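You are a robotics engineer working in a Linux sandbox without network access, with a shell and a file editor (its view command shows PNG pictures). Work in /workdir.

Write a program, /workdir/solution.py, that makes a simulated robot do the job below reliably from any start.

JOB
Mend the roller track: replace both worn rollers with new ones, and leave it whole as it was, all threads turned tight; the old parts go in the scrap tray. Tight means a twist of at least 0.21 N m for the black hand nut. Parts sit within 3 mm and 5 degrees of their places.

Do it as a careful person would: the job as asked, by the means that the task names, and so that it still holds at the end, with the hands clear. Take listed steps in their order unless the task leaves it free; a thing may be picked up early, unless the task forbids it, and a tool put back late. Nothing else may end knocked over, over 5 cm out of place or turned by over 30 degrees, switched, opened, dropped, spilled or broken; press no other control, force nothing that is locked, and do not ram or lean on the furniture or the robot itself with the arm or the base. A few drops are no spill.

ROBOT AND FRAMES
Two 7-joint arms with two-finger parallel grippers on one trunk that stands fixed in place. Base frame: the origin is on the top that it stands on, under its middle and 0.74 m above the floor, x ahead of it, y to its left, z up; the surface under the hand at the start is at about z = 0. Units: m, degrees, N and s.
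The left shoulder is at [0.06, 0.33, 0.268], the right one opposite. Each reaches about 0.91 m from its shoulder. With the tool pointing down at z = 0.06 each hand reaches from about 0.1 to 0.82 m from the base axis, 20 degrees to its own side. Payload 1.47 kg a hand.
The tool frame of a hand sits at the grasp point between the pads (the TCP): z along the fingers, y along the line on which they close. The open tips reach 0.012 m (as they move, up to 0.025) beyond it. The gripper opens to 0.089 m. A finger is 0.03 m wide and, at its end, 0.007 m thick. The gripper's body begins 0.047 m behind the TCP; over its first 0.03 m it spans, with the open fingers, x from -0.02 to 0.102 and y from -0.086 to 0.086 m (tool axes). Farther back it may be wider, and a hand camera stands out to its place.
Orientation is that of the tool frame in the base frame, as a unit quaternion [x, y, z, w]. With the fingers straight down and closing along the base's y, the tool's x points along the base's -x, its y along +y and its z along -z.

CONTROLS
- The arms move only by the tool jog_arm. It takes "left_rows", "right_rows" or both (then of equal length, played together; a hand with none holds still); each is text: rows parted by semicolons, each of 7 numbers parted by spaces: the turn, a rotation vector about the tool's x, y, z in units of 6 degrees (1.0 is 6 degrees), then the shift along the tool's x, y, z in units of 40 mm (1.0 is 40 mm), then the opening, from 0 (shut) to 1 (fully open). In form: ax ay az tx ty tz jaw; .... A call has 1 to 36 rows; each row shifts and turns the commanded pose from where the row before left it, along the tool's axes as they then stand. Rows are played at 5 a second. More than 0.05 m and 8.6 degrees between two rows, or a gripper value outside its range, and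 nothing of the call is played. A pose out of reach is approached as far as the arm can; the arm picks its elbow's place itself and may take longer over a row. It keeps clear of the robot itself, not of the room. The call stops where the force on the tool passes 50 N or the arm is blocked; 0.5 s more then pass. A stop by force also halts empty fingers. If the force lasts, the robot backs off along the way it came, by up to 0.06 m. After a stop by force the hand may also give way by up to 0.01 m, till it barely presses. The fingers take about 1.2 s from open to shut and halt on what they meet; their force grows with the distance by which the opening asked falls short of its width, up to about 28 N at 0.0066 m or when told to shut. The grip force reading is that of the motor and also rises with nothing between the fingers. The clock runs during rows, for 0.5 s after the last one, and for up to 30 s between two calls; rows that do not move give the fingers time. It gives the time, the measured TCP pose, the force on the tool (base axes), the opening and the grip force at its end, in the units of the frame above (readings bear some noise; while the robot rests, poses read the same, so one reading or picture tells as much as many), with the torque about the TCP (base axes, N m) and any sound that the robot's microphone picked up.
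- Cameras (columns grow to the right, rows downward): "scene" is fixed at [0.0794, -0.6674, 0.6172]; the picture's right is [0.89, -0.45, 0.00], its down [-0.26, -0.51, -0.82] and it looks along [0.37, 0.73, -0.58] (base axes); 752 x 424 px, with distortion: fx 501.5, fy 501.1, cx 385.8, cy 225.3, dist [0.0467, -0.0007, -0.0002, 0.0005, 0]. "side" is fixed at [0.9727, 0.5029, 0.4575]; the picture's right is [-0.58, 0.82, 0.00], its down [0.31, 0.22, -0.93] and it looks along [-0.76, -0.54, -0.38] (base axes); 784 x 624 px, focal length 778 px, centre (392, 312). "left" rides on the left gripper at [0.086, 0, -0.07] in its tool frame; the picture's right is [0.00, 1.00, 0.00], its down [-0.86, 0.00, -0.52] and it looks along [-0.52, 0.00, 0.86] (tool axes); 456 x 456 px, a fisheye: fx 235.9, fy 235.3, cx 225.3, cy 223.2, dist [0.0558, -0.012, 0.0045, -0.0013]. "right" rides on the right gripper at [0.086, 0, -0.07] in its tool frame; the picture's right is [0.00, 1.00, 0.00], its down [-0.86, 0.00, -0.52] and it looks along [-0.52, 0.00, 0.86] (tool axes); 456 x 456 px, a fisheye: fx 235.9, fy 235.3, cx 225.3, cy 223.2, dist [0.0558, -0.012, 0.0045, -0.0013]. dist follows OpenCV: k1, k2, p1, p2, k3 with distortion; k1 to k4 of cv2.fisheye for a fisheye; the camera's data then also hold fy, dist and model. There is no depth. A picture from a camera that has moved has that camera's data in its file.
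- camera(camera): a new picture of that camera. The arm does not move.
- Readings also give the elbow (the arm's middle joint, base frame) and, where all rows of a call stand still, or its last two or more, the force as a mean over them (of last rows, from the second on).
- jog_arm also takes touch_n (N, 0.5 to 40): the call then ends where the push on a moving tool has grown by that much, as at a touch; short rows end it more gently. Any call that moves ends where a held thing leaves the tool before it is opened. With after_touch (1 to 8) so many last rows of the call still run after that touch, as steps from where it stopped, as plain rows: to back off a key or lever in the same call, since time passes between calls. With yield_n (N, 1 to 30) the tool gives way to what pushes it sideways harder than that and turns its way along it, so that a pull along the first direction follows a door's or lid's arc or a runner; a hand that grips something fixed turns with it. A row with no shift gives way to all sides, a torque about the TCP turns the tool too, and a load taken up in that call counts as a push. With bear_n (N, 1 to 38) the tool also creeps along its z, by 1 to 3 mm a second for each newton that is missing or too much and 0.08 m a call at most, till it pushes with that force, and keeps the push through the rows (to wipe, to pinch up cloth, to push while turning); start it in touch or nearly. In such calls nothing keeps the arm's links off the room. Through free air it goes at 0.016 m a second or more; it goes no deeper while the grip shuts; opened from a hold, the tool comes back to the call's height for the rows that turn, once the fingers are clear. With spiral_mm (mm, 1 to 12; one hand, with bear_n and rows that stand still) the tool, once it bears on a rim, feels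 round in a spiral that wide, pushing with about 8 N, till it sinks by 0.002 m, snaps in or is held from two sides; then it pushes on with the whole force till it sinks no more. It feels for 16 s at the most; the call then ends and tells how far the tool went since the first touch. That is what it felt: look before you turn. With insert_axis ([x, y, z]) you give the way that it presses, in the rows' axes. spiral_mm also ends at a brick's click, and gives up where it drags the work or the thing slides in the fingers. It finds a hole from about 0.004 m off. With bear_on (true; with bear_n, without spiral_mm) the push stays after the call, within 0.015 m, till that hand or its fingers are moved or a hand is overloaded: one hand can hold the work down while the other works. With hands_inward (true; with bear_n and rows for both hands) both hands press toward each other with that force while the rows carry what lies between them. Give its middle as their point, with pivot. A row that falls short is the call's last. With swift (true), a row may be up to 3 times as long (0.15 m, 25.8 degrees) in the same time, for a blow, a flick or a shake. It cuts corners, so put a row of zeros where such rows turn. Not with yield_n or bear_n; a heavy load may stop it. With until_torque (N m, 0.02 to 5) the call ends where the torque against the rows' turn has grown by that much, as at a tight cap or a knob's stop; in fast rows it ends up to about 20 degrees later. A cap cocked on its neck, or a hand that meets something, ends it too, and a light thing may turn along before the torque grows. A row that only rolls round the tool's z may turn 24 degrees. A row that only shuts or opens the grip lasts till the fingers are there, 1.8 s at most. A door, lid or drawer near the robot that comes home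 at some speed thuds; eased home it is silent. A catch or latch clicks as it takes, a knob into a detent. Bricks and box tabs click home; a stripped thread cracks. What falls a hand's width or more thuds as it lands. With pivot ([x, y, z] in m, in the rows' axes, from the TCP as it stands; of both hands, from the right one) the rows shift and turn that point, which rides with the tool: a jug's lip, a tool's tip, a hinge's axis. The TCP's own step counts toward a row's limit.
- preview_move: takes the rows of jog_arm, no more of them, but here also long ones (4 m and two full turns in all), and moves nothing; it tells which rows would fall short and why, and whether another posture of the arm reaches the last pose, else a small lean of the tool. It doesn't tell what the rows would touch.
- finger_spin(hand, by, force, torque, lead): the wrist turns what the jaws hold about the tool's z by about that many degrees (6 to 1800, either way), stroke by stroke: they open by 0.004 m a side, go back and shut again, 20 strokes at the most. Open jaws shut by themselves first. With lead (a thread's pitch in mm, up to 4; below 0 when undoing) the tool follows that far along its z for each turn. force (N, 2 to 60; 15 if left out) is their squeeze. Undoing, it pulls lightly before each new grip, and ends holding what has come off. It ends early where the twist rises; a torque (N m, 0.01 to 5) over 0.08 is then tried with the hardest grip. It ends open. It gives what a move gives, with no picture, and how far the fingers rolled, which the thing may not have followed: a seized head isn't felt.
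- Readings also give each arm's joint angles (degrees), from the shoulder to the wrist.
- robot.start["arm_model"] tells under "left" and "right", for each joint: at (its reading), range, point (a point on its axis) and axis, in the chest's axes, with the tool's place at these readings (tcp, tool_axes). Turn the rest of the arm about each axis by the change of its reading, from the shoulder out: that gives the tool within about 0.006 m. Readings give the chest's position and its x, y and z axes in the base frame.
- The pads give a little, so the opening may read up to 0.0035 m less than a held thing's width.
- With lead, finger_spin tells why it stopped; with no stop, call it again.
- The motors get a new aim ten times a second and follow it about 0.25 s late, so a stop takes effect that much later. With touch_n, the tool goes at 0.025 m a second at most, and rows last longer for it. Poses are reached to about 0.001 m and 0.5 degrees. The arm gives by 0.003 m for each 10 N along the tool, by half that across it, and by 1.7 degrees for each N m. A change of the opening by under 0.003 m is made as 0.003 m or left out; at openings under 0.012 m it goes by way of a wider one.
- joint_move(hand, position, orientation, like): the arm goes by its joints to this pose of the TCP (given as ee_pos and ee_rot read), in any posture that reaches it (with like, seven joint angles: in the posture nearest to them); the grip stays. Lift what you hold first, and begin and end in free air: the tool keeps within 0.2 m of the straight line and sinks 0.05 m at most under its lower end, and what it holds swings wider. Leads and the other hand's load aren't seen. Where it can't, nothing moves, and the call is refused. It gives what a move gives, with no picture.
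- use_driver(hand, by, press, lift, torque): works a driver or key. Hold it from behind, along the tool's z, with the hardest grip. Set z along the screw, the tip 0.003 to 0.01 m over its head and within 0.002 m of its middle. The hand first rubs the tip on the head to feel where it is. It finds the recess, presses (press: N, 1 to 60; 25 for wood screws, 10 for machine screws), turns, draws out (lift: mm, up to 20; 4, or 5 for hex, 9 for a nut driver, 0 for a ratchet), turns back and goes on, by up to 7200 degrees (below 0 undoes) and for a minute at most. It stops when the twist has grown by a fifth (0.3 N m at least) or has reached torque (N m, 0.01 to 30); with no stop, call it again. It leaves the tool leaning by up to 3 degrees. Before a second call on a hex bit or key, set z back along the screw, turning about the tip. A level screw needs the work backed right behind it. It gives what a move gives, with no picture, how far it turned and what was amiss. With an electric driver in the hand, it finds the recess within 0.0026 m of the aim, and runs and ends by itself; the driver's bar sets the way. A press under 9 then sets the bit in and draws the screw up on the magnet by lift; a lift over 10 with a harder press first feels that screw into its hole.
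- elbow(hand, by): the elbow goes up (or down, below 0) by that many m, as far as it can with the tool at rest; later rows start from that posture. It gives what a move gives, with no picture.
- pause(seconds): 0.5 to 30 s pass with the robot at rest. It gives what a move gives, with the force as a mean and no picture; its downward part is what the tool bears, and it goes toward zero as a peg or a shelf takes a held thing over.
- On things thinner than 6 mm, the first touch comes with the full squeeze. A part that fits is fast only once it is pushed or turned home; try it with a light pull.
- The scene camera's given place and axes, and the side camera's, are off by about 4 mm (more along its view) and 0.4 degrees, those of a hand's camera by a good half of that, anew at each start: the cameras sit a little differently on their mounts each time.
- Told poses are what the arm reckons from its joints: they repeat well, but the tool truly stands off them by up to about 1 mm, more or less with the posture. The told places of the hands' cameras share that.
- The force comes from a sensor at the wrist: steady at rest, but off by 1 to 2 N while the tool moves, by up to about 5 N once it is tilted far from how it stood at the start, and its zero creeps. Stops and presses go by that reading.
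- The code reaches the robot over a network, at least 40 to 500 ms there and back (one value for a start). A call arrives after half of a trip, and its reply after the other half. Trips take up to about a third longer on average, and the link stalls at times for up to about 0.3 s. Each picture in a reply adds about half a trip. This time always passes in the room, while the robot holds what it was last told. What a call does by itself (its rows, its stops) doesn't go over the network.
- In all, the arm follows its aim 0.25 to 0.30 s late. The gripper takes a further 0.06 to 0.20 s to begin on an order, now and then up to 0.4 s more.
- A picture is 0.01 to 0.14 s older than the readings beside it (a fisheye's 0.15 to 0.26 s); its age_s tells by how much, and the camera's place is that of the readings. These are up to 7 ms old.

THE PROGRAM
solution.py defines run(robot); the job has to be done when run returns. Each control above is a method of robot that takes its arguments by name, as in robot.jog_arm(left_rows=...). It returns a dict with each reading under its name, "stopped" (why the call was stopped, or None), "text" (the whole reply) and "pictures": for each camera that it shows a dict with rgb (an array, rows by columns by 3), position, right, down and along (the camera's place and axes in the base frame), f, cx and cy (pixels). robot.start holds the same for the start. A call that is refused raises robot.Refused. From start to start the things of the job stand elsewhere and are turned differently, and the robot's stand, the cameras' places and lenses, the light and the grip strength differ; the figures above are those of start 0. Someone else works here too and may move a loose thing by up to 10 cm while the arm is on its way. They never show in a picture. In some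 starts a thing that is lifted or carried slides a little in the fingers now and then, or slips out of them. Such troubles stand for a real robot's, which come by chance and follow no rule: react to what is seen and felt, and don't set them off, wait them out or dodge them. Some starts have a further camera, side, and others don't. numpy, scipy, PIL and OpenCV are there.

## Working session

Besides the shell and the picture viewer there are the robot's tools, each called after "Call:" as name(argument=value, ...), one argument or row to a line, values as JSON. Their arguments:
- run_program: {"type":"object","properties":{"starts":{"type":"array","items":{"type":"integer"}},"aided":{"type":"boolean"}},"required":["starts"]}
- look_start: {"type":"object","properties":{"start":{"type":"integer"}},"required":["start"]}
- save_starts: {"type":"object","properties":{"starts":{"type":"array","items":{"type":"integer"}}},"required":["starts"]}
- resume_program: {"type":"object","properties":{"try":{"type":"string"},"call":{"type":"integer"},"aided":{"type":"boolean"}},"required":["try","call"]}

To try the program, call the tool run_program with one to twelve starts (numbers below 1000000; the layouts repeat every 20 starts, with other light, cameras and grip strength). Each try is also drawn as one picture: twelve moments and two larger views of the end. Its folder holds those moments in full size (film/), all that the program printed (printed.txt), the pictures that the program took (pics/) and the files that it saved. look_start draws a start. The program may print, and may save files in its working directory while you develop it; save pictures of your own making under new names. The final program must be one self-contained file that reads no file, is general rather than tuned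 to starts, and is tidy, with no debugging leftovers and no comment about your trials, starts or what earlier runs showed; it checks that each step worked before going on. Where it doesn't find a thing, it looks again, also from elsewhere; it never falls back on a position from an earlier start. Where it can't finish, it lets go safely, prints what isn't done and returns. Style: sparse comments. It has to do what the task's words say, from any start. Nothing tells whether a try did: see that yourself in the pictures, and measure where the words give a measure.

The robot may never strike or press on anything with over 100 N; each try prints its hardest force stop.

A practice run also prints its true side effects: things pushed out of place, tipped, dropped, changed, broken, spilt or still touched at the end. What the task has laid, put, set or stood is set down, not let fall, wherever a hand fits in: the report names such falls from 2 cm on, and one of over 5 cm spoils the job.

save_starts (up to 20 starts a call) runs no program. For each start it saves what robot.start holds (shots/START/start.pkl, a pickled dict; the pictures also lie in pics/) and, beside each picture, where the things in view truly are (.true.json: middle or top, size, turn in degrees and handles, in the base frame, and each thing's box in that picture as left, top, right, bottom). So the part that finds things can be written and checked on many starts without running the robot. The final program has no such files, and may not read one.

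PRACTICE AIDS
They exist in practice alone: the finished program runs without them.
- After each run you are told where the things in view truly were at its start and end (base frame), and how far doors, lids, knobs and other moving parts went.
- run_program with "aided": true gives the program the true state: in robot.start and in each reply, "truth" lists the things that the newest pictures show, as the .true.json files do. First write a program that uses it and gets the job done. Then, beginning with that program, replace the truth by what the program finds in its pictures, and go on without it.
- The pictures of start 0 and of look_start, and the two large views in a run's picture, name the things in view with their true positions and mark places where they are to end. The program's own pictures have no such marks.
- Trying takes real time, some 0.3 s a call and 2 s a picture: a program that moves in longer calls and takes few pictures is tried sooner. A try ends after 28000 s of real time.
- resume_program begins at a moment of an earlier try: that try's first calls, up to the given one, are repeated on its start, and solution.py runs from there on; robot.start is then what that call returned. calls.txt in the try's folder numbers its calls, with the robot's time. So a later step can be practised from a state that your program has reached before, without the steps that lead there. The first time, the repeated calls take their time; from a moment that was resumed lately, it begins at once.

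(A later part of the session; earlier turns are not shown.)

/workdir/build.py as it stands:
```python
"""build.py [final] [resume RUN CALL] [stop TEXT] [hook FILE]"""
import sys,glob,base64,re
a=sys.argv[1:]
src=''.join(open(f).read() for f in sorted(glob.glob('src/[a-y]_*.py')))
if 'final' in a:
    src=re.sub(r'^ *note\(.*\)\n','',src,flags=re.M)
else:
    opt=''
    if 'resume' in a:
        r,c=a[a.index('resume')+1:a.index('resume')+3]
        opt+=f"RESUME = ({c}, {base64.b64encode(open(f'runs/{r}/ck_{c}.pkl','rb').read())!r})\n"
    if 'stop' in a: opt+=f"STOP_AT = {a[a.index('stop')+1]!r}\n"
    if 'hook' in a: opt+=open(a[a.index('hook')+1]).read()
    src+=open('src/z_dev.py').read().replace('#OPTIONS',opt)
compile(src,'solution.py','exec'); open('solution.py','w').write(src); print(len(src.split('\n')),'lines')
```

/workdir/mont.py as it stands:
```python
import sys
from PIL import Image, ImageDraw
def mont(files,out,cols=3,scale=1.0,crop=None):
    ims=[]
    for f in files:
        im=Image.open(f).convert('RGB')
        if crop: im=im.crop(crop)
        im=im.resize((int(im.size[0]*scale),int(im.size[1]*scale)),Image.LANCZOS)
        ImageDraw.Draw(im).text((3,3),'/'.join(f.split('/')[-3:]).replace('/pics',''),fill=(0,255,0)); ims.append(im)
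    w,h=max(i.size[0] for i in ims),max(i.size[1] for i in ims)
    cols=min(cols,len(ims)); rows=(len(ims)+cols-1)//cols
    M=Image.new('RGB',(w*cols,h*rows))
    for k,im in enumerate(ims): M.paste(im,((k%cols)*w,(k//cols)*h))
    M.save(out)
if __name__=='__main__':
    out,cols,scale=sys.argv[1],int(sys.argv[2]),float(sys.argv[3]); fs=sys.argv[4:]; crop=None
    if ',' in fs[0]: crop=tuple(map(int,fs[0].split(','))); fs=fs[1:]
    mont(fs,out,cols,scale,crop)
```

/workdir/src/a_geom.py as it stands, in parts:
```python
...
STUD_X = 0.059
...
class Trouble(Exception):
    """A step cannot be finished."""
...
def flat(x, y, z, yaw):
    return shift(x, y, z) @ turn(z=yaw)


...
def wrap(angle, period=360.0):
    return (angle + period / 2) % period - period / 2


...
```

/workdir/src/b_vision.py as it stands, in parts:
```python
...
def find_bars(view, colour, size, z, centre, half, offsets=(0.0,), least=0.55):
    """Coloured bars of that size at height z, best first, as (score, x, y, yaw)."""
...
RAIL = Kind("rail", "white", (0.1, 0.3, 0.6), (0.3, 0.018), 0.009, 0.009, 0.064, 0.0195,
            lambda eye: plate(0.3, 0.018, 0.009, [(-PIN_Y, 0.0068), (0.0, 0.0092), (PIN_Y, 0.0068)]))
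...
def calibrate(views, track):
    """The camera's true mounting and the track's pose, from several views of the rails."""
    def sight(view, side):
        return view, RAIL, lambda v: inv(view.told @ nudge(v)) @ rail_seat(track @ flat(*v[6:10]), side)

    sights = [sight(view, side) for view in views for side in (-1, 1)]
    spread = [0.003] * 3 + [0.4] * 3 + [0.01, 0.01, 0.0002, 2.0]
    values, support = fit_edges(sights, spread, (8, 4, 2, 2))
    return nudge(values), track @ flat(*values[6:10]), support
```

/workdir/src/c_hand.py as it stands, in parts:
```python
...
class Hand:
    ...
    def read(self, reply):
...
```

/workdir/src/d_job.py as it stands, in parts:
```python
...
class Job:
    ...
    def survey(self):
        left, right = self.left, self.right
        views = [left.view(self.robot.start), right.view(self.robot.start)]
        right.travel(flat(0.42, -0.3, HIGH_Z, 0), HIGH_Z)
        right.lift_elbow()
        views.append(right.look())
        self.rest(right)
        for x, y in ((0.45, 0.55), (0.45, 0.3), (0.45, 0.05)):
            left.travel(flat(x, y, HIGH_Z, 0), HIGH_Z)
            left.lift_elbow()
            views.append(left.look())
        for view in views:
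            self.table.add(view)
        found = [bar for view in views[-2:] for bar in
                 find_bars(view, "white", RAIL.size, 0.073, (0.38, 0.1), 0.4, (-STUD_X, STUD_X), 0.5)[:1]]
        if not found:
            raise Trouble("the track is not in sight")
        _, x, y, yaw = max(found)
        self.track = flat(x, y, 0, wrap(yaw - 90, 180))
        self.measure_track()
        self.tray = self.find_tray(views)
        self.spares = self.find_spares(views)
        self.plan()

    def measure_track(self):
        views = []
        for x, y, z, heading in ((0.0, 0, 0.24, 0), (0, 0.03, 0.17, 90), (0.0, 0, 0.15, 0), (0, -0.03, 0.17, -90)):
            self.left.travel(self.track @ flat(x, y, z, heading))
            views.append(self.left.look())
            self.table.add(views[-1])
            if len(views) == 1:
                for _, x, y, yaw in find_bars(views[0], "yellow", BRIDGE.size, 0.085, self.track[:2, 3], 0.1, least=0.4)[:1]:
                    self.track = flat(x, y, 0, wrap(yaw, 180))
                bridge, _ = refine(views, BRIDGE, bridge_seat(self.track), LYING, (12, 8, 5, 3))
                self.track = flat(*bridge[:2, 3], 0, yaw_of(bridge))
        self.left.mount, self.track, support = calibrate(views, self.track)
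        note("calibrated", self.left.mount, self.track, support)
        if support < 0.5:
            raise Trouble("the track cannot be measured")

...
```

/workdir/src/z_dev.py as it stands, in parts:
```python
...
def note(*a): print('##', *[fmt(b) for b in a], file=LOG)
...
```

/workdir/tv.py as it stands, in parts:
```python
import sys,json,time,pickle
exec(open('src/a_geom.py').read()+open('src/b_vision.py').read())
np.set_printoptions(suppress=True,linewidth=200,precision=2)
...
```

```bash
cd /workdir && grep -v TRUE runs/007_start2/log.txt | cut -c1-200; grep '##' runs/007_start6/log.txt | cut -c1-200
```

```text
## STEP find the track at call 0 cpu 0.575
1 [1] r jog_ar ht_rows=2 <511.7 3.0 338.7 | 0.0 0.0 180.0> F[0.3, 0.0, -0.6] M[-0.01, 0.06, 0.01] w0.0889 g0 q[  18   76 -139]  
2 [7] r jog_ar ht_rows=25 <419.1 -300.1 339.6 | 0.1 -0.2 -0.1> F[0.0, -0.2, -0.1] M[0.02, 0.02, -0.01] w0.0889 g0 q[-23 121   2]  
3 [8] r elbow by=0.3 <419.5 -300.2 340.0 | 0.1 -0.2 -0.0> F[0.0, -0.3, -0.1] M[0.04, 0.01, -0.01] w0.0889 g0 q[-23 121   2]  
5 [9] r camera  <419.4 -300.2 340.0 | 0.1 -0.2 -0.0> F[0.2, -0.3, 0.0] M[0.05, 0.03, 0.0] w0.0889 g0 q[-23 121   2]  
6 [13] r jog_ar ht_rows=10 <300.3 -619.2 340.7 | -0.1 0.2 -39.9> F[0.2, 0.0, 0.4] M[0.0, 0.03, 0.0] w0.0889 g0 q[-21 118  -4]  
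7 [14] l jog_ar ft_rows=1 <422.1 424.3 340.0 | 0.0 0.0 180.0> F[0.1, -0.1, -0.1] M[0.01, 0.04, -0.01] w0.0889 g0 q[-21 119 161]  
8 [20] l jog_ar ft_rows=24 <450.5 549.9 340.1 | 0.1 0.2 0.1> F[0.4, -0.2, -0.1] M[0.02, 0.06, 0.0] w0.0889 g0 q[ -6 105 -28]  
9 [21] l elbow by=0.3 <450.2 549.9 339.9 | 0.1 0.2 0.2> F[0.1, -0.2, -0.2] M[0.02, 0.02, 0.0] w0.0889 g0 q[ -6 105 -28]  
11 [22] l camera  <450.2 549.9 339.9 | 0.1 0.2 0.2> F[0.2, -0.1, -0.1] M[0.02, 0.04, 0.0] w0.0889 g0 q[ -6 105 -28]  
12 [25] l jog_ar ft_rows=8 <448.5 300.0 339.9 | 0.0 -0.3 -0.1> F[0.4, -0.1, 0.0] M[0.0, 0.07, -0.01] w0.0889 g0 q[-18 116   2]  
13 [26] l elbow by=0.3 <448.8 300.9 340.1 | -0.1 -0.3 -0.1> F[0.2, -0.2, 0.0] M[0.01, 0.04, -0.01] w0.0889 g0 q[-18 116   2]  
15 [27] l camera  <448.8 300.9 340.1 | -0.1 -0.3 -0.1> F[0.2, -0.1, 0.0] M[-0.01, 0.05, -0.01] w0.0889 g0 q[-18 116   2]  
16 [30] l jog_ar ft_rows=8 <449.1 48.7 340.5 | 0.1 0.0 0.0> F[0.2, -0.3, 0.0] M[0.03, 0.03, -0.01] w0.0889 g0 q[ 0 98 36]  
17 [31] l elbow by=0.3 <449.0 49.2 340.5 | 0.0 -0.1 -0.1> F[0.0, -0.2, -0.2] M[0.02, 0.0, 0.0] w0.0889 g0 q[ 0 98 36]  
19 [32] l camera  <449.0 49.2 340.4 | 0.0 -0.1 -0.1> F[0.1, -0.1, -0.1] M[0.0, 0.02, -0.01] w0.0889 g0 q[ 0 98 36]  
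20 [38] l jog_ar ft_rows=6 <434.3 205.9 240.3 | -0.2 0.1 -0.1> F[-0.2, -0.1, -0.1] M[0.01, -0.01, 0.0] w0.0889 g0 q[-15 130  14]  
22 [39] l camera  <434.2 205.4 240.3 | -0.1 0.1 -0.1> F[0.0, -0.1, -0.2] M[0.01, 0.0, -0.01] w0.0889 g0 q[-15 130  14]  
23 [44] l jog_ar ft_rows=13 <464.6 231.3 169.9 | -0.0 0.2 90.0> F[-0.2, 0.2, -0.1] M[-0.03, -0.02, -0.01] w0.0889 g0 q[ -6 134 101]  
25 [45] l camera  <464.3 231.4 169.8 | 0.1 0.1 89.8> F[-0.1, -0.1, 0.0] M[0.01, 0.0, -0.01] w0.0889 g0 q[ -6 134 101]  
26 [49] l jog_ar ft_rows=13 <463.8 201.2 154.2 | 0.3 0.0 -0.2> F[0.1, 0.0, 0.0] M[-0.01, 0.02, -0.01] w0.0889 g0 q[ -3 133  17]  
27 [50] l jog_ar ft_rows=1 <464.3 200.9 149.8 | 0.3 -0.1 -0.0> F[0.3, -0.2, 0.1] M[0.02, 0.05, 0.0] w0.0889 g0 q[ -3 134  17]  
29 [51] l camera  <464.0 200.8 149.1 | 0.3 0.0 0.0> F[0.0, -0.3, -0.1] M[0.05, 0.01, -0.01] w0.0889 g0 q[ -3 134  17]  
30 [52] l jog_ar ft_rows=1 <464.0 200.7 154.2 | 0.3 0.0 0.0> F[-0.1, -0.3, -0.1] M[0.04, 0.0, 0.0] w0.0889 g0 q[ -3 133  17]  
31 [56] l jog_ar ft_rows=13 <464.8 171.0 170.2 | -0.0 -0.2 -90.0> F[0.2, 0.0, 0.0] M[-0.01, 0.04, 0.0] w0.0889 g0 q[ -3 130 -70]  
33 [57] l camera  <464.8 171.0 170.1 | -0.0 -0.2 -89.8> F[0.2, -0.1, -0.1] M[0.01, 0.05, 0.0] w0.0889 g0 q[ -3 130 -69]  
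## calibrated <-0.3 1.2 5.0 | -0.7 0.2 0.5> <461.1 196.1 0.0 | 0.0 0.0 -0.3> 0.087
## END [find the track]
## STEP find the track at call 0 cpu 0.531
## calibrated <1.3 -3.0 6.5 | -0.9 -0.1 -0.3> <361.4 45.3 0.0 | 0.0 0.0 0.2> 0.081
## END [find the track]
```

```bash
cd /workdir && python3 mont.py my/b.png 4 0.9 runs/007_start6/pics/0{05,11,15,19,22,25,29,33}_*.png; ls runs/007_start6/pics/*png
```

```text
runs/007_start6/pics/000_left.png
runs/007_start6/pics/000_right.png
runs/007_start6/pics/000_scene.png
runs/007_start6/pics/000_side.png
runs/007_start6/pics/005_right.png
runs/007_start6/pics/014_left.png
runs/007_start6/pics/019_left.png
runs/007_start6/pics/024_left.png
runs/007_start6/pics/028_left.png
runs/007_start6/pics/031_left.png
runs/007_start6/pics/036_left.png
runs/007_start6/pics/041_left.pngTraceback (most recent call last):
  File "/workdir/mont.py", line 18, in <module>
    mont(fs,out,cols,scale,crop)
    ~~~~^^^^^^^^^^^^^^^^^^^^^^^^
  File "/workdir/mont.py", line 6, in mont
    im=Image.open(f).convert('RGB')
       ~~~~~~~~~~^^^
    fp = builtins.open(filename, "rb")
FileNotFoundError: [Errno 2] No such file or directory: 'runs/007_start6/pics/011_*.png'
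```

View /workdir/my/b.png

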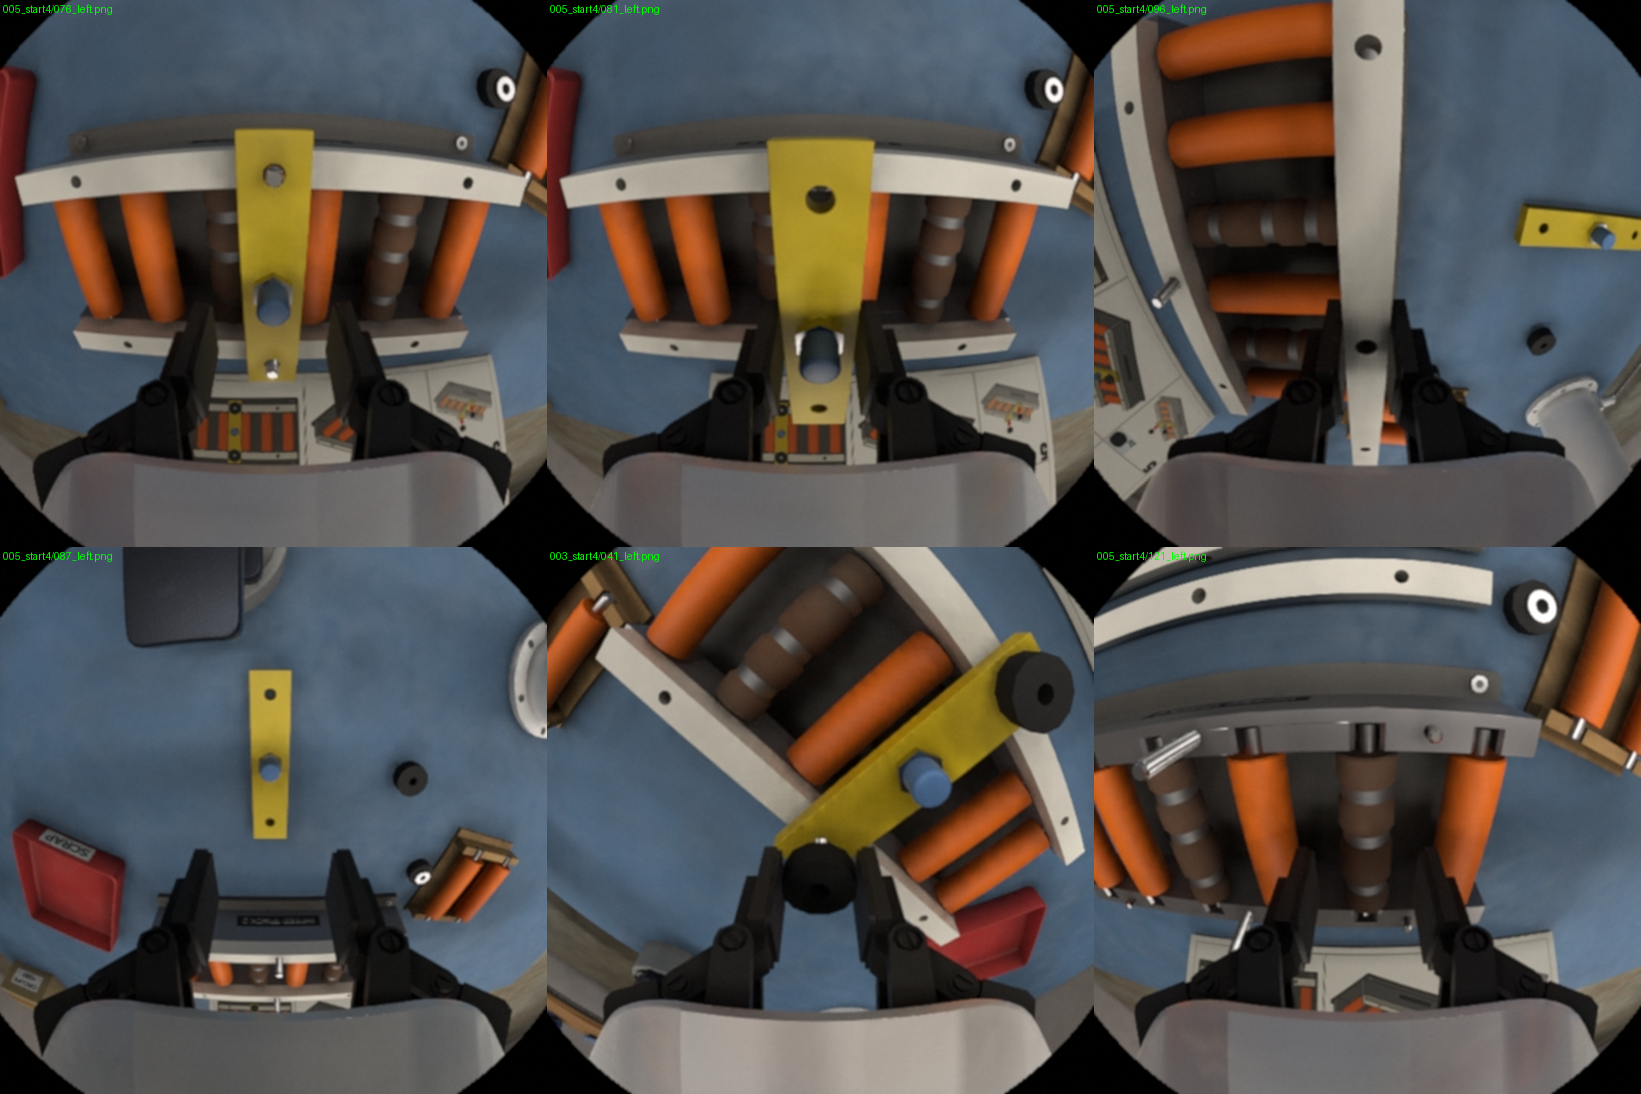

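```bash
cd /workdir && python3 mont.py my/b.png 4 0.8 $(ls runs/007_start6/pics/*png | tail -8); grep -v TRUE runs/007_start6/log.txt | cut -c1-150 | sed -n 7,20p
```

```text
7 [14] l jog_ar ft_rows=2 <413.4 208.0 340.7 | -0.0 0.1 180.0> F[0.1, -0.1, 0.0] M[0.01, 0.02, 0.0] w0.0889 g0 q[ -32  118 -140]  
8 [20] l jog_ar ft_rows=25 <449.5 550.2 340.0 | -0.2 0.0 0.0> F[-0.5, 0.3, -0.1] M[-0.04, -0.07, 0.0] w0.0889 g0 q[-11 105 -22]  
9 [20] l elbow by=0.3 <449.4 549.9 339.8 | -0.2 -0.0 -0.1> F[0.0, -0.1, 0.0] M[0.01, 0.0, -0.01] w0.0889 g0 q[-11 105 -22]  
11 [22] l camera  <449.4 549.9 339.8 | -0.2 -0.0 -0.1> F[0.0, -0.2, 0.1] M[0.02, 0.0, -0.01] w0.0889 g0 q[-11 105 -22]  
12 [24] l jog_ar ft_rows=8 <451.1 300.3 339.9 | 0.3 -0.0 0.2> F[0.0, -0.1, 0.1] M[0.0, 0.01, -0.01] w0.0889 g0 q[-19 116  12]  
13 [25] l elbow by=0.3 <451.1 300.8 340.0 | 0.1 -0.0 0.1> F[0.1, 0.0, 0.1] M[-0.01, 0.03, 0.0] w0.0889 g0 q[-19 116  12]  
15 [26] l camera  <451.1 300.8 340.0 | 0.2 -0.0 0.1> F[0.0, 0.0, 0.1] M[0.0, 0.01, 0.0] w0.0889 g0 q[-19 116  12]  
16 [28] l jog_ar ft_rows=8 <449.4 49.8 338.4 | 0.3 -0.0 0.2> F[0.1, -0.1, 0.3] M[0.01, 0.02, 0.0] w0.0889 g0 q[ 0 98 36]  
17 [29] l elbow by=0.3 <449.2 50.2 338.4 | 0.2 -0.0 0.1> F[0.0, 0.1, 0.0] M[-0.02, 0.01, 0.0] w0.0889 g0 q[ 0 99 36]  
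19 [30] l camera  <449.2 50.2 338.4 | 0.2 -0.0 0.1> F[0.0, 0.0, 0.1] M[-0.01, 0.0, 0.0] w0.0889 g0 q[ 0 99 36]  
20 [35] l jog_ar ft_rows=5 <332.3 49.4 240.1 | -0.2 -0.1 0.1> F[0.1, 0.0, 0.0] M[-0.02, 0.02, 0.0] w0.0889 g0 q[-16 131  48]  
22 [36] l camera  <332.3 49.2 240.3 | -0.2 0.0 0.0> F[0.1, 0.0, 0.1] M[-0.01, 0.02, 0.0] w0.0889 g0 q[-16 131  48]  
23 [40] l jog_ar ft_rows=12 <362.0 80.5 170.3 | 0.2 0.1 89.8> F[0.0, 0.0, 0.1] M[-0.01, -0.01, 0.0] w0.0889 g0 q[-10 138 129]  
25 [41] l camera  <362.0 80.5 170.6 | 0.3 0.2 89.6> F[0.0, -0.1, 0.1] M[0.0, 0.0, 0.0] w0.0889 g0 q[-10 138 129]  
```

View /workdir/my/b.png

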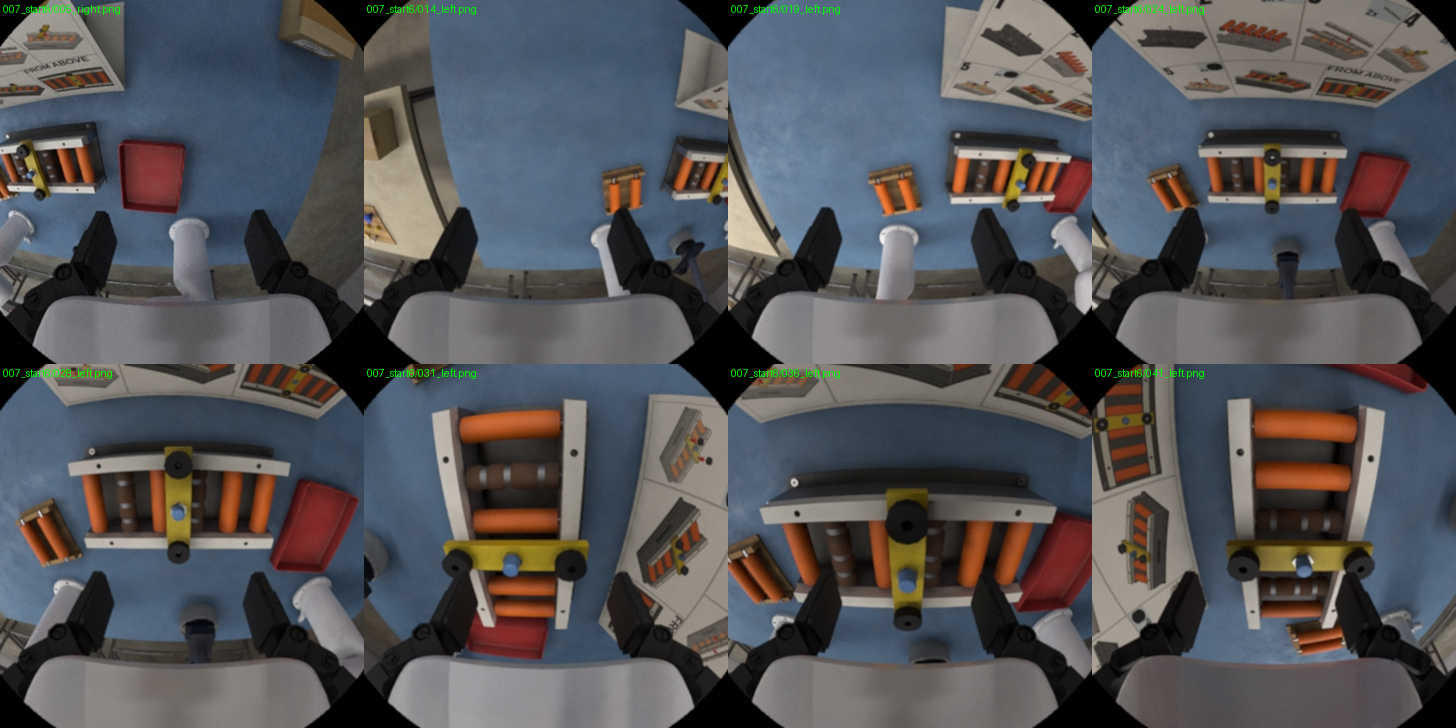

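```bash
cd /workdir && python3 - <<'EOF'
p='src/d_job.py'; s=open(p).read()
a=s.index("            if len(views) == 1:"); b=s.index("        self.left.mount, self.track, support")
s=s[:a]+"""            if len(views) == 1:
                self.track = self.find_track(views, self.track[:2, 3], 0.22)
"""+s[b:]
a=s.index("        found = [bar for view in views[-2:]"); b=s.index("        self.measure_track()")
s=s[:a]+"        self.track = self.find_track(views[-2:], (0.38, 0.1), 0.4)\n"+s[b:]
s=s.replace("    def measure_track(self):","""    def find_track(self, views, centre, half):
        found = [bar for view in views for bar in
                 find_bars(view, "white", RAIL.size, 0.073, centre, half, (-STUD_X, STUD_X), 0.5)[:1]]
        note("track", found)
        if not found:
            raise Trouble("the track is not in sight")
        _, x, y, yaw = max(found)
        return flat(x, y, 0, wrap(yaw - 90, 180))

    def measure_track(self):""")
open(p,'w').write(s)
p='src/b_vision.py'; s=open(p).read()
s=s.replace("(8, 4, 2, 2))","(12, 8, 4, 2, 2))")
open(p,'w').write(s)
EOF
python3 build.py
```

```text
939 lines
```

Call:
run_program(
  starts=[2,6],
  aided=true,
)

```text
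start 2: the program ran to its end; ended at 766 s after 232 calls; force stops 0; side effects: none; picture: runs/008_start2/film.png
truly, at the start (base frame, m): orange roller middle [0.43, 0.33, 0.046], turned -90.0 degrees; orange roller middle [0.344, 0.502, 0.025], turned -76.0 degrees; orange roller middle [0.43, 0.226, 0.046], turned -90.0 degrees; orange roller middle [0.359, 0.444, 0.025], turned -76.0 degrees; orange roller middle [0.43, 0.122, 0.046], turned -90.0 degrees; orange roller middle [0.43, 0.07, 0.046], turned -90.0 degrees; white guide rail middle [0.371, 0.2, 0.064], turned -90.0 degrees; white guide rail middle [0.489, 0.2, 0.064], turned -90.0 degrees; yellow sensor bridge middle [0.43, 0.2, 0.089], turned -90.0 degrees; black hand nut middle [0.371, 0.2, 0.094], turned -90.0 degrees; black hand nut middle [0.489, 0.2, 0.094], turned -90.0 degrees; worn roller middle [0.43, 0.278, 0.046], turned -90.0 degrees; worn roller middle [0.43, 0.174, 0.046], turned -90.0 degrees; scrap top [0.402, -0.097, 0.004], turned -56.0 degrees; scrap tray middle [0.402, -0.097, 0.018], turned -56.0 degrees; roller cradle middle [0.351, 0.473, 0.014], turned -76.0 degrees
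truly, at the end (base frame, m): orange roller middle [0.43, 0.33, 0.046], turned -90.0 degrees; orange roller middle [0.43, 0.278, 0.046], turned -90.0 degrees; orange roller middle [0.43, 0.226, 0.046], turned -90.0 degrees; orange roller middle [0.429, 0.174, 0.046], turned -90.0 degrees; orange roller middle [0.43, 0.122, 0.046], turned -90.0 degrees; orange roller middle [0.43, 0.07, 0.046], turned -90.0 degrees; white guide rail middle [0.231, 0.065, 0.009], turned -90.0 degrees; white guide rail middle [0.576, 0.045, 0.009], turned -90.0 degrees; yellow sensor bridge middle [0.471, 0.59, 0.016], turned -100.0 degrees; black hand nut middle [0.184, 0.05, 0.009], turned 90.0 degrees; black hand nut middle [0.169, -0.084, 0.009], turned -89.0 degrees; worn roller middle [0.388, -0.075, 0.018], turned -56.0 degrees; worn roller middle [0.417, -0.117, 0.018], turned -56.0 degrees; scrap top [0.402, -0.097, 0.004], turned -56.0 degrees; scrap tray middle [0.402, -0.097, 0.018], turned -56.0 degrees; leaflet middle [0.688, 0.258, 0.133], turned -80.0 degrees
Stopped: something is in the way at the far rail. Not done: put back the far rail; put back the near rail; put back the bridge; tighten the near nut; tighten the far nut; check the track

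start 6: the program ran to its end; ended at 744 s after 250 calls; force stops 0; side effects: none; picture: runs/008_start6/film.png
truly, at the start (base frame, m): orange roller middle [0.33, 0.18, 0.046], turned -90.0 degrees; orange roller middle [0.242, 0.36, 0.025], turned -76.0 degrees; orange roller middle [0.33, 0.076, 0.046], turned -90.0 degrees; orange roller middle [0.257, 0.302, 0.025], turned -76.0 degrees; orange roller middle [0.33, -0.028, 0.046], turned -90.0 degrees; orange roller middle [0.33, -0.08, 0.046], turned -90.0 degrees; white guide rail middle [0.271, 0.05, 0.064], turned -90.0 degrees; white guide rail middle [0.389, 0.05, 0.064], turned -90.0 degrees; yellow sensor bridge middle [0.33, 0.05, 0.089], turned -90.0 degrees; black hand nut middle [0.271, 0.05, 0.094], turned -90.0 degrees; black hand nut middle [0.389, 0.05, 0.094], turned -90.0 degrees; worn roller middle [0.33, 0.128, 0.046], turned -90.0 degrees; worn roller middle [0.33, 0.024, 0.046], turned -90.0 degrees; scrap top [0.267, -0.23, 0.004], turned -96.0 degrees; leaflet middle [0.582, 0.021, 0.133], turned -92.0 degrees; roller cradle middle [0.25, 0.331, 0.014], turned -76.0 degrees
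truly, at the end (base frame, m): orange roller middle [0.33, 0.18, 0.046], turned -90.0 degrees; orange roller middle [0.33, 0.024, 0.046], turned -90.0 degrees; orange roller middle [0.33, 0.076, 0.046], turned -90.0 degrees; orange roller middle [0.33, 0.128, 0.046], turned -90.0 degrees; orange roller middle [0.33, -0.028, 0.046], turned -90.0 degrees; orange roller middle [0.33, -0.08, 0.046], turned -90.0 degrees; white guide rail middle [0.096, -0.193, 0.009], turned -101.0 degrees; white guide rail middle [0.389, 0.049, 0.064], turned -90.0 degrees; yellow sensor bridge middle [0.485, 0.395, 0.016], turned 20.0 degrees; black hand nut middle [0.441, 0.334, 0.009], turned -91.0 degrees; black hand nut middle [0.334, 0.469, 0.009], turned -90.0 degrees; worn roller middle [0.268, -0.202, 0.018], turned -96.0 degrees; worn roller middle [0.264, -0.253, 0.018], turned -96.0 degrees; scrap top [0.267, -0.23, 0.004], turned -96.0 degrees; scrap tray middle [0.267, -0.23, 0.018], turned -96.0 degrees; leaflet middle [0.582, 0.021, 0.133], turned -92.0 degrees
Stopped: the near rail is not found. Not done: put back the near rail; put back the bridge; tighten the near nut; tighten the far nut; check the track
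```

```bash
cd /workdir; grep '##' runs/008_start2/log.txt | cut -c1-220; grep '##' runs/008_start6/log.txt | cut -c1-220
```

```text
## STEP find the track at call 0 cpu 0.365
## track [[0.843 0.434 0.205 90.000] [0.798 0.434 0.199 90.000]]
## track [[0.773 0.434 0.201 90.000]]
## calibrated <-0.4 2.7 -2.5 | -0.1 0.1 0.2> <430.0 200.2 -0.0 | 0.0 0.0 -0.0> 0.794
## spot near rail <230.0 65.0 28.5 | 0.0 0.0 -90.0>
## spot far rail <560.0 -25.0 28.5 | 0.0 0.0 -90.0>
## spot bridge <470.0 590.0 27.5 | 0.0 0.0 -10.0>
## spot near nut <185.0 50.0 28.5 | 0.0 0.0 0.0>
## spot far nut <170.0 -85.0 28.5 | 0.0 0.0 0.0>
## STEP undo the near nut at call 33 cpu 10.552
## locate near nut <371.0 200.2 94.0 | 0.0 0.0 -0.0> <370.8 200.0 93.9 | 0.0 0.0 -0.0> 1.000 [[0.827 0.373 0.200 0.000] [0.634 0.487 0.200 0.000] [0.499 0.457 0.170 0.000] [0.471 0.451 0.238 0.000] [0.465 0.451 0.272 0.0
## in hand near nut <0.2 0.0 -20.1 | 0.0 0.0 0.0> <-2.4 0.3 -20.9 | 0.0 1.5 0.0> 0.833
## STEP undo the far nut at call 54 cpu 10.919
## locate far nut <489.0 200.2 94.0 | 0.0 0.0 -0.0> <489.0 200.0 93.8 | 0.0 0.0 -0.0> 0.929 [[0.861 0.491 0.200 0.000] [0.552 0.475 0.240 0.000] [0.520 0.521 0.126 0.000] [0.499 0.521 0.264 0.000] [0.479 0.475 0.164 0.00
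## in hand far nut <0.5 0.0 -19.6 | 0.0 0.0 0.0> <-1.7 0.3 -20.4 | -0.0 1.3 -0.0> 0.833
## STEP take off the bridge at call 76 cpu 11.262
## locate bridge <430.0 200.2 79.0 | 0.0 0.0 -0.0> <429.8 200.1 78.4 | -0.0 -0.1 -0.0> 0.971 [[0.794 0.428 0.200 0.000]]
## in hand bridge <-0.4 0.0 -21.7 | 0.0 0.0 0.0> <-0.3 0.2 -20.9 | -0.0 0.4 -0.1> 0.978
## STEP take off the near rail at call 94 cpu 11.700
## locate near rail <371.0 200.2 64.0 | 0.0 0.0 -90.0> <371.0 200.3 64.1 | -0.0 0.0 -90.1> 0.933 [[0.949 0.371 0.200 90.000] [0.840 0.489 0.146 90.000] [0.436 0.525 0.176 92.000]]
## in hand near rail <0.2 0.0 -19.7 | 0.0 0.0 0.0> <-0.0 -0.2 -19.7 | 0.0 -0.4 -0.0> 1.000
## STEP take off the far rail at call 114 cpu 12.795
## locate far rail <489.0 200.2 64.0 | 0.0 0.0 -90.0> <489.1 200.6 64.0 | -0.0 -0.0 -90.0> 0.952 [[0.953 0.489 0.200 90.000] [0.634 0.581 0.136 100.000] [0.455 0.383 0.142 90.000] [0.411 0.581 0.230 92.000]]
## in hand far rail <-0.0 0.0 -19.7 | 0.0 0.0 0.0> <0.4 -0.3 -19.7 | 0.0 -0.7 0.2> 1.000
## STEP find the worn rollers at call 134 cpu 13.890
## orange [1.000 1.000 0.000 1.000 0.000 0.987]
## STEP scrap worn roller 1 at call 138 cpu 13.922
## tray <401.5 -96.3 34.5 | 0.0 0.0 33.6> 0.987
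## in hand worn roller <-0.2 0.0 -13.0 | 0.0 0.0 0.0> <12.6 0.4 -6.1 | 0.0 1.6 0.0> 0.068
## STEP scrap worn roller 2 at call 155 cpu 14.047
## tray <401.4 -96.3 34.4 | 0.0 0.0 33.6> 1.000
## in hand worn roller <1.0 0.0 -13.4 | 0.0 0.0 0.0> <3.3 0.1 -11.5 | -0.0 0.9 0.0> 0.111
## STEP fit new roller 1 at call 173 cpu 14.201
## locate new roller <360.0 446.0 25.0 | 0.0 0.0 12.0> <358.1 444.1 24.8 | 0.0 -0.1 13.9> 0.829 [[0.958 0.342 0.502 12.000] [0.911 0.354 0.444 12.000] [0.607 0.444 0.300 36.000] [0.559 0.420 0.314 0.000] [0.449 0.382 0.2
## in hand new roller <-0.0 0.0 -12.8 | 0.0 0.0 0.0> <1.8 0.1 -11.9 | -0.0 0.3 -0.0> 0.695
## insert new roller 0 14.866 <-0.1 0.1 14.9 | -0.1 -0.3 -0.1>
## insert new roller 1 0.166 <1.0 -0.3 0.2 | 0.2 0.6 -0.7>
## STEP fit new roller 2 at call 197 cpu 14.587
## locate new roller <344.0 502.0 25.0 | 0.0 0.0 12.0> <343.5 502.1 24.4 | 0.0 -0.0 13.9> 0.829 [[0.908 0.340 0.502 12.000]]
## in hand new roller <-0.0 0.0 -13.1 | 0.0 0.0 0.0> <3.3 0.5 -11.7 | -0.0 0.7 -0.2> 0.651
## insert new roller 0 13.685 <1.6 -0.3 13.7 | 0.2 0.1 -0.0>
## insert new roller 1 0.085 <2.4 0.5 0.1 | 0.1 -0.5 0.2>
## STEP put back the far rail at call 223 cpu 14.950
## locate far rail <560.0 -25.0 9.0 | 0.0 0.0 -90.0> <559.8 -25.4 9.0 | 0.0 0.0 -89.9> 1.000 [[0.973 0.560 -0.025 90.000]]
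## END [put back the far rail]
## STEP find the track at call 0 cpu 0.434
## track [[0.824 0.332 0.052 90.000] [0.838 0.332 0.049 90.000]]
## track [[0.808 0.332 0.049 90.000]]
## calibrated <2.2 0.1 -1.9 | -0.3 -0.3 -0.1> <329.7 49.5 -0.0 | 0.0 0.0 -0.2> 0.801
## spot near rail <155.0 -115.0 28.5 | 0.0 0.0 -100.0>
## spot far rail <395.0 395.0 28.5 | 0.0 0.0 -90.0>
## spot bridge <485.0 395.0 27.5 | 0.0 0.0 110.0>
## spot near nut <440.0 335.0 28.5 | 0.0 0.0 0.0>
## spot far nut <335.0 470.0 28.5 | 0.0 0.0 0.0>
## STEP undo the near nut at call 34 cpu 10.986
## locate near nut <270.7 49.7 94.0 | 0.0 0.0 -0.2> <270.9 49.6 93.8 | 0.0 0.0 -0.2> 1.000 [[0.873 0.273 0.050 0.000] [0.649 0.153 0.014 0.000] [0.597 0.387 0.050 0.000] [0.487 0.357 0.018 0.000] [0.439 0.353 0.122 0.000
## in hand near nut <-0.3 0.0 -19.5 | 0.0 0.0 0.0> <-1.6 -0.5 -22.4 | 0.0 0.9 0.0> 0.900
## STEP undo the far nut at call 55 cpu 11.309
## locate far nut <388.7 49.2 94.0 | 0.0 0.0 -0.2> <388.9 49.5 93.8 | 0.0 0.0 -0.2> 0.929 [[0.861 0.391 0.049 0.000] [0.568 0.421 -0.027 0.000] [0.514 0.423 0.113 0.000] [0.503 0.375 0.089 0.000] [0.468 0.423 0.021 0.000
## in hand far nut <-0.1 0.0 -19.8 | 0.0 0.0 0.0> <-2.3 -0.6 -22.8 | 0.0 1.1 0.0> 0.812
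## STEP take off the bridge at call 77 cpu 11.624
## locate bridge <329.7 49.5 79.0 | 0.0 0.0 -0.2> <330.0 49.4 78.9 | -0.0 -0.2 -0.3> 0.962 [[0.806 0.330 0.049 0.000]]
## in hand bridge <-0.4 0.0 -21.1 | 0.0 0.0 0.0> <-0.3 -0.2 -21.3 | 0.0 0.2 -0.2> 0.843
## STEP take off the near rail at call 95 cpu 12.071
## locate near rail <270.7 49.7 64.0 | 0.0 0.0 -90.2> <270.7 49.7 64.0 | -0.0 -0.1 -90.3> 0.923 [[0.955 0.271 0.050 90.000] [0.777 0.387 0.040 88.000] [0.757 0.423 0.008 90.000]]
## in hand near rail <-0.1 0.0 -19.4 | 0.0 0.0 0.0> <0.1 -0.0 -19.4 | -0.0 -0.6 0.0> 1.000
## STEP take off the far rail at call 115 cpu 13.128
## locate far rail <388.7 49.2 64.0 | 0.0 0.0 -90.2> <388.7 49.6 64.0 | -0.0 0.0 -90.2> 0.971 [[0.960 0.389 0.049 90.000] [0.648 0.463 -0.013 88.000] [0.535 0.283 -0.003 90.000]]
## in hand far rail <-0.3 0.0 -19.4 | 0.0 0.0 0.0> <-0.5 -0.1 -19.6 | -0.0 -0.6 -0.1> 1.000
## STEP find the worn rollers at call 135 cpu 14.233
## orange [1.000 1.000 0.000 1.000 0.000 1.000]
## STEP scrap worn roller 1 at call 139 cpu 14.273
## tray <265.4 -228.2 33.2 | 0.0 0.0 -6.0> 0.961
## in hand worn roller <-0.4 0.0 -12.5 | 0.0 0.0 0.0> <5.6 0.1 -13.3 | -0.0 9.1 -0.3> 0.131
## STEP scrap worn roller 2 at call 159 cpu 14.468
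## tray <265.2 -228.1 32.4 | 0.0 0.0 -6.0> 0.961
## in hand worn roller <0.3 0.0 -13.1 | 0.0 0.0 0.0> <6.9 0.1 -8.3 | 0.0 1.2 -0.2> 0.115
## STEP fit new roller 1 at call 177 cpu 14.614
## locate new roller <242.0 358.0 25.0 | 0.0 0.0 12.0> <241.8 359.6 25.1 | 0.0 -0.0 14.0> 0.817 [[0.940 0.256 0.302 12.000] [0.917 0.240 0.360 12.000] [0.428 0.280 0.340 102.000]]
## in hand new roller <0.5 0.0 -13.4 | 0.0 0.0 0.0> <3.5 -0.4 -12.3 | -0.0 0.7 -0.1> 0.603
## insert new roller 0 21.512 <0.8 0.1 21.5 | -0.1 0.0 -0.0>
## insert new roller 1 1.212 <2.6 -0.1 1.2 | 0.0 0.5 -0.0>
## STEP fit new roller 2 at call 205 cpu 15.063
## locate new roller <256.0 302.0 25.0 | 0.0 0.0 12.0> <256.5 301.4 25.0 | -0.0 -0.0 14.0> 0.805 [[0.917 0.252 0.300 12.000] [0.797 0.322 0.160 0.000]]
## in hand new roller <0.0 0.0 -13.0 | 0.0 0.0 0.0> <0.2 -0.3 -12.7 | 0.0 -0.1 -0.2> 0.774
## insert new roller 0 0.384 <0.1 -0.2 0.4 | -0.0 -0.2 0.1>
## STEP put back the far rail at call 226 cpu 15.430
## locate far rail <395.0 395.0 9.0 | 0.0 0.0 -90.0> <395.6 394.6 9.0 | 0.0 -0.0 -90.1> 1.000 [[0.974 0.395 0.395 90.000]]
## in hand far rail <-0.1 0.0 -19.7 | 0.0 0.0 0.0> <-0.6 -0.3 -19.9 | 0.0 -0.6 -0.0> 1.000
## insert far rail 0 0.410 <-0.1 0.0 0.4 | -0.1 -0.3 -0.1>
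## STEP put back the near rail at call 245 cpu 16.546
## locate near rail <155.0 -115.0 9.0 | 0.0 0.0 -100.0> <150.9 -114.3 9.0 | 0.0 -0.0 -100.6> 0.010 [[0.714 0.097 -0.179 78.000]]
## END [put back the near rail]
```

```bash
cd /workdir && sed -n '/put back the far/,$p' runs/008_start2/log.txt | cut -c1-330; sed -n '/put back the far/,$p' runs/008_start6/log.txt | grep -v TRUE | cut -c1-170; ls runs/008_start2/pics/*png | xargs -n1 basename | tr '\n' ' '
```

```text
## STEP put back the far rail at call 223 cpu 14.950
224 [751] l jog_ar ft_rows=2 <429.9 278.7 155.2 | -0.2 -0.8 0.5> F[0.0, -0.7, -0.3] M[0.09, 0.01, 0.0] w0.0396 g0 q[-13 144  10]  
225 [755] l jog_ar ft_rows=13 <560.2 -5.0 154.8 | 0.1 0.2 -89.8> F[0.0, -0.6, -0.1] M[0.08, -0.01, 0.0] w0.0396 g0 q[ 30  90 -52]  
226 [757] l jog_ar ft_rows=2 <559.7 -5.8 82.9 | 0.1 0.2 -89.8> F[0.0, -0.5, -0.1] M[0.07, 0.0, 0.0] w0.0396 g0 q[ 35  94 -51]  
228 [758] l camera  <559.8 -5.7 82.9 | 0.1 0.2 -89.8> F[0.1, -0.7, -0.1] M[0.1, 0.01, 0.0] w0.0396 g0 q[ 35  94 -51]  
   TRUE roller[430, 330, 46]@-90/90 roller[430, 278, 46]@-90/90 roller[430, 226, 46]@-90/90 roller[429, 174, 46]@-90/90 roller[430, 122, 46]@-90/90 roller[430, 70, 46]@-90/90 rail[231, 65, 9]@-90/0 rail[560, -26, 9]@-90/0 bridge[471, 590, 16]@-100/0 nut[184, 50, 9]@90/0 nut[169, -84, 9]@-89/0 worn[388, -75, 18]@-56/90 worn[417, 
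## locate far rail <560.0 -25.0 9.0 | 0.0 0.0 -90.0> <559.8 -25.4 9.0 | 0.0 0.0 -89.9> 1.000 [[0.973 0.560 -0.025 90.000]]
229 [762] l jog_ar ft_rows=3 <559.7 -5.6 154.5 | 0.1 0.2 -89.8> F[0.0, -0.7, -0.2] M[0.09, 0.0, 0.0] w0.0356 g0 q[ 30  90 -52]  
230 [763] l jog_ar ft_rows=1 <560.1 -24.7 154.8 | 0.1 0.2 -89.8> F[0.2, -1.0, -0.2] M[0.14, 0.03, 0.0] w0.0356 g0 q[ 32  86 -50]  
231 [764] l jog_ar ft_rows=3 <560.0 -25.8 58.5 | -0.2 -0.2 -89.8> F[-0.1, -0.7, 0.0] M[0.1, -0.02, -0.01] w0.0356 g0 q[ 39  91 -50]  
232 [766] l jog_ar ft_rows=7,touch_n=5.0 <560.3 -26.0 42.5 | 0.2 -0.2 -89.8> F[0.0, -0.8, -0.2] M[0.11, 0.0, 0.0] w0.0356 g0 q[ 40  91 -50] stopped in row 6 (left hand): TOUCH; the commanded pose now lies on the row's line, as far along as the tool got 
## END [put back the far rail]
## STEP put back the far rail at call 226 cpu 15.430
227 [709] l jog_ar ft_rows=2 <329.9 127.8 155.0 | -0.1 0.3 0.1> F[0.3, -0.2, 0.1] M[0.01, 0.05, -0.01] w0.0395 g0 q[-29 149  57]  
228 [713] l jog_ar ft_rows=13 <395.6 415.0 154.5 | -0.0 0.2 -90.2> F[0.0, -0.2, 0.1] M[0.03, 0.01, 0.0] w0.0395 g0 q[-65 143 -58]  
229 [714] l jog_ar ft_rows=2 <395.1 414.8 82.7 | -0.1 0.1 -90.2> F[-0.1, 0.0, 0.1] M[0.0, -0.01, 0.0] w0.0395 g0 q[-65 147 -55]  
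231 [715] l camera  <395.2 414.8 83.0 | -0.0 0.2 -90.2> F[0.0, -0.1, 0.2] M[0.01, 0.01, 0.0] w0.0395 g0 q[-65 147 -55]  
## locate far rail <395.0 395.0 9.0 | 0.0 0.0 -90.0> <395.6 394.6 9.0 | 0.0 -0.0 -90.1> 1.000 [[0.974 0.395 0.395 90.000]]
232 [717] l jog_ar ft_rows=3 <395.4 414.3 155.3 | 0.1 0.1 -90.2> F[0.2, -0.2, -0.1] M[0.01, 0.04, 0.0] w0.0357 g0 q[-65 143 -57]  
233 [718] l jog_ar ft_rows=1 <396.2 394.7 155.2 | -0.0 0.2 -90.2> F[0.1, 0.1, 0.2] M[-0.02, 0.02, 0.01] w0.0357 g0 q[-64 144 -55]  
234 [719] l jog_ar ft_rows=3 <395.5 394.3 58.3 | -0.0 0.2 -90.2> F[0.0, 0.1, 0.0] M[-0.01, 0.0, 0.0] w0.0357 g0 q[-64 148 -51]  
235 [721] l jog_ar ft_rows=6,touch_n=5.0 <395.8 394.6 28.6 | 0.0 -0.3 -90.2> F[0.2, -0.3, 0.0] M[0.03, 0.04, 0.0] w0.0357 g0 q[-64 148 -50]  
236 [722] l jog_ar ft_rows=1 <395.8 394.6 28.7 | 0.0 -0.3 -90.2> F[0.1, -0.2, 0.1] M[-0.02, 0.04, -0.01] w0.0178 g28 q[-64 148 -49]  
237 [724] l jog_ar ft_rows=5 <395.7 394.6 155.4 | 0.0 -0.3 -90.2> F[0.1, 0.1, -1.4] M[-0.01, 0.01, 0.01] w0.0178 g27 q[-64 144 -55]  
238 [727] l jog_ar ft_rows=10 <389.5 49.6 155.0 | -0.2 0.0 -90.0> F[0.4, 0.1, -1.2] M[-0.02, 0.04, 0.01] w0.0178 g28 q[-36 129 -19]  
239 [728] l jog_ar ft_rows=1 <388.6 49.4 142.9 | -0.1 -0.1 -90.2> F[0.0, -0.2, -1.2] M[0.02, 0.0, 0.0] w0.0178 g28 q[-36 130 -18]  
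241 [729] l camera  <388.7 49.4 143.0 | -0.1 -0.1 -90.2> F[-0.1, -0.2, -1.2] M[0.03, -0.01, 0.0] w0.0178 g28 q[-36 130 -18]  
## in hand far rail <-0.1 0.0 -19.7 | 0.0 0.0 0.0> <-0.6 -0.3 -19.9 | 0.0 -0.6 -0.0> 1.000
242 [730] l jog_ar ft_rows=2 <388.9 49.1 130.5 | -0.1 0.4 -90.1> F[0.1, 0.0, -1.1] M[0.0, 0.03, 0.01] w0.0178 g28 q[-35 130 -18]  
243 [736] l jog_ar ft_rows=26,touch_n=3.0 <389.0 48.8 84.3 | -0.1 0.2 -90.3> F[-0.2, 0.3, -0.7] M[-0.08, 0.01, -0.03] w0.0178 g28 q[-36 132 -15] stopped in row 26 (left h
## insert far rail 0 0.410 <-0.1 0.0 0.4 | -0.1 -0.3 -0.1>
244 [737] l jog_ar ft_rows=1 <389.6 49.4 84.5 | -0.0 0.6 -90.2> F[0.0, 0.0, 0.0] M[-0.01, 0.01, 0.0] w0.0297 g0 q[-36 132 -15]  
245 [738] l jog_ar ft_rows=2 <388.6 49.0 125.1 | 0.1 0.7 -90.3> F[0.0, -0.2, -0.3] M[0.02, 0.0, 0.0] w0.0297 g0 q[-35 130 -18]  
## STEP put back the near rail at call 245 cpu 16.546
246 [739] l jog_ar ft_rows=2 <389.4 48.5 154.7 | -0.0 0.6 -90.2> F[0.1, 0.0, -0.1] M[0.0, 0.02, 0.0] w0.0297 g0 q[-34 128 -19]  
247 [741] l jog_ar ft_rows=8 <158.3 -95.5 154.9 | 0.3 0.0 -100.0> F[0.0, 0.0, 0.0] M[0.0, -0.01, 0.0] w0.0297 g0 q[-22 130  -2]  
248 [743] l jog_ar ft_rows=2 <158.7 -95.1 82.9 | 0.1 0.2 -100.0> F[0.1, -0.1, 0.1] M[0.01, 0.02, 0.0] w0.0297 g0 q[ 13 134 -36]  
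250 [744] l camera  <158.7 -95.2 83.2 | 0.1 0.1 -100.0> F[0.1, -0.1, 0.0] M[0.01, 0.03, 0.0] w0.0297 g0 q[ 13 134 -36]  
## locate near rail <155.0 -115.0 9.0 | 0.0 0.0 -100.0> <150.9 -114.3 9.0 | 0.0 -0.0 -100.6> 0.010 [[0.714 0.097 -0.179 78.000]]
## END [put back the near rail]
000_left.png 000_right.png 000_scene.png 000_side.png 006_right.png 014_left.png 019_left.png 024_left.png 028_left.png 032_left.png 037_left.png 042_left.png 046_left.png 065_left.png 073_left.png 091_left.png 100_left.png 110_left.png 120_left.png 131_left.png 141_left.png 152_left.png 161_left.png 164_left.png 174_left.png 183_left.png 193_left.png 204_left.png 215_left.png 229_left.png 240_left.png 255_left.png 
```

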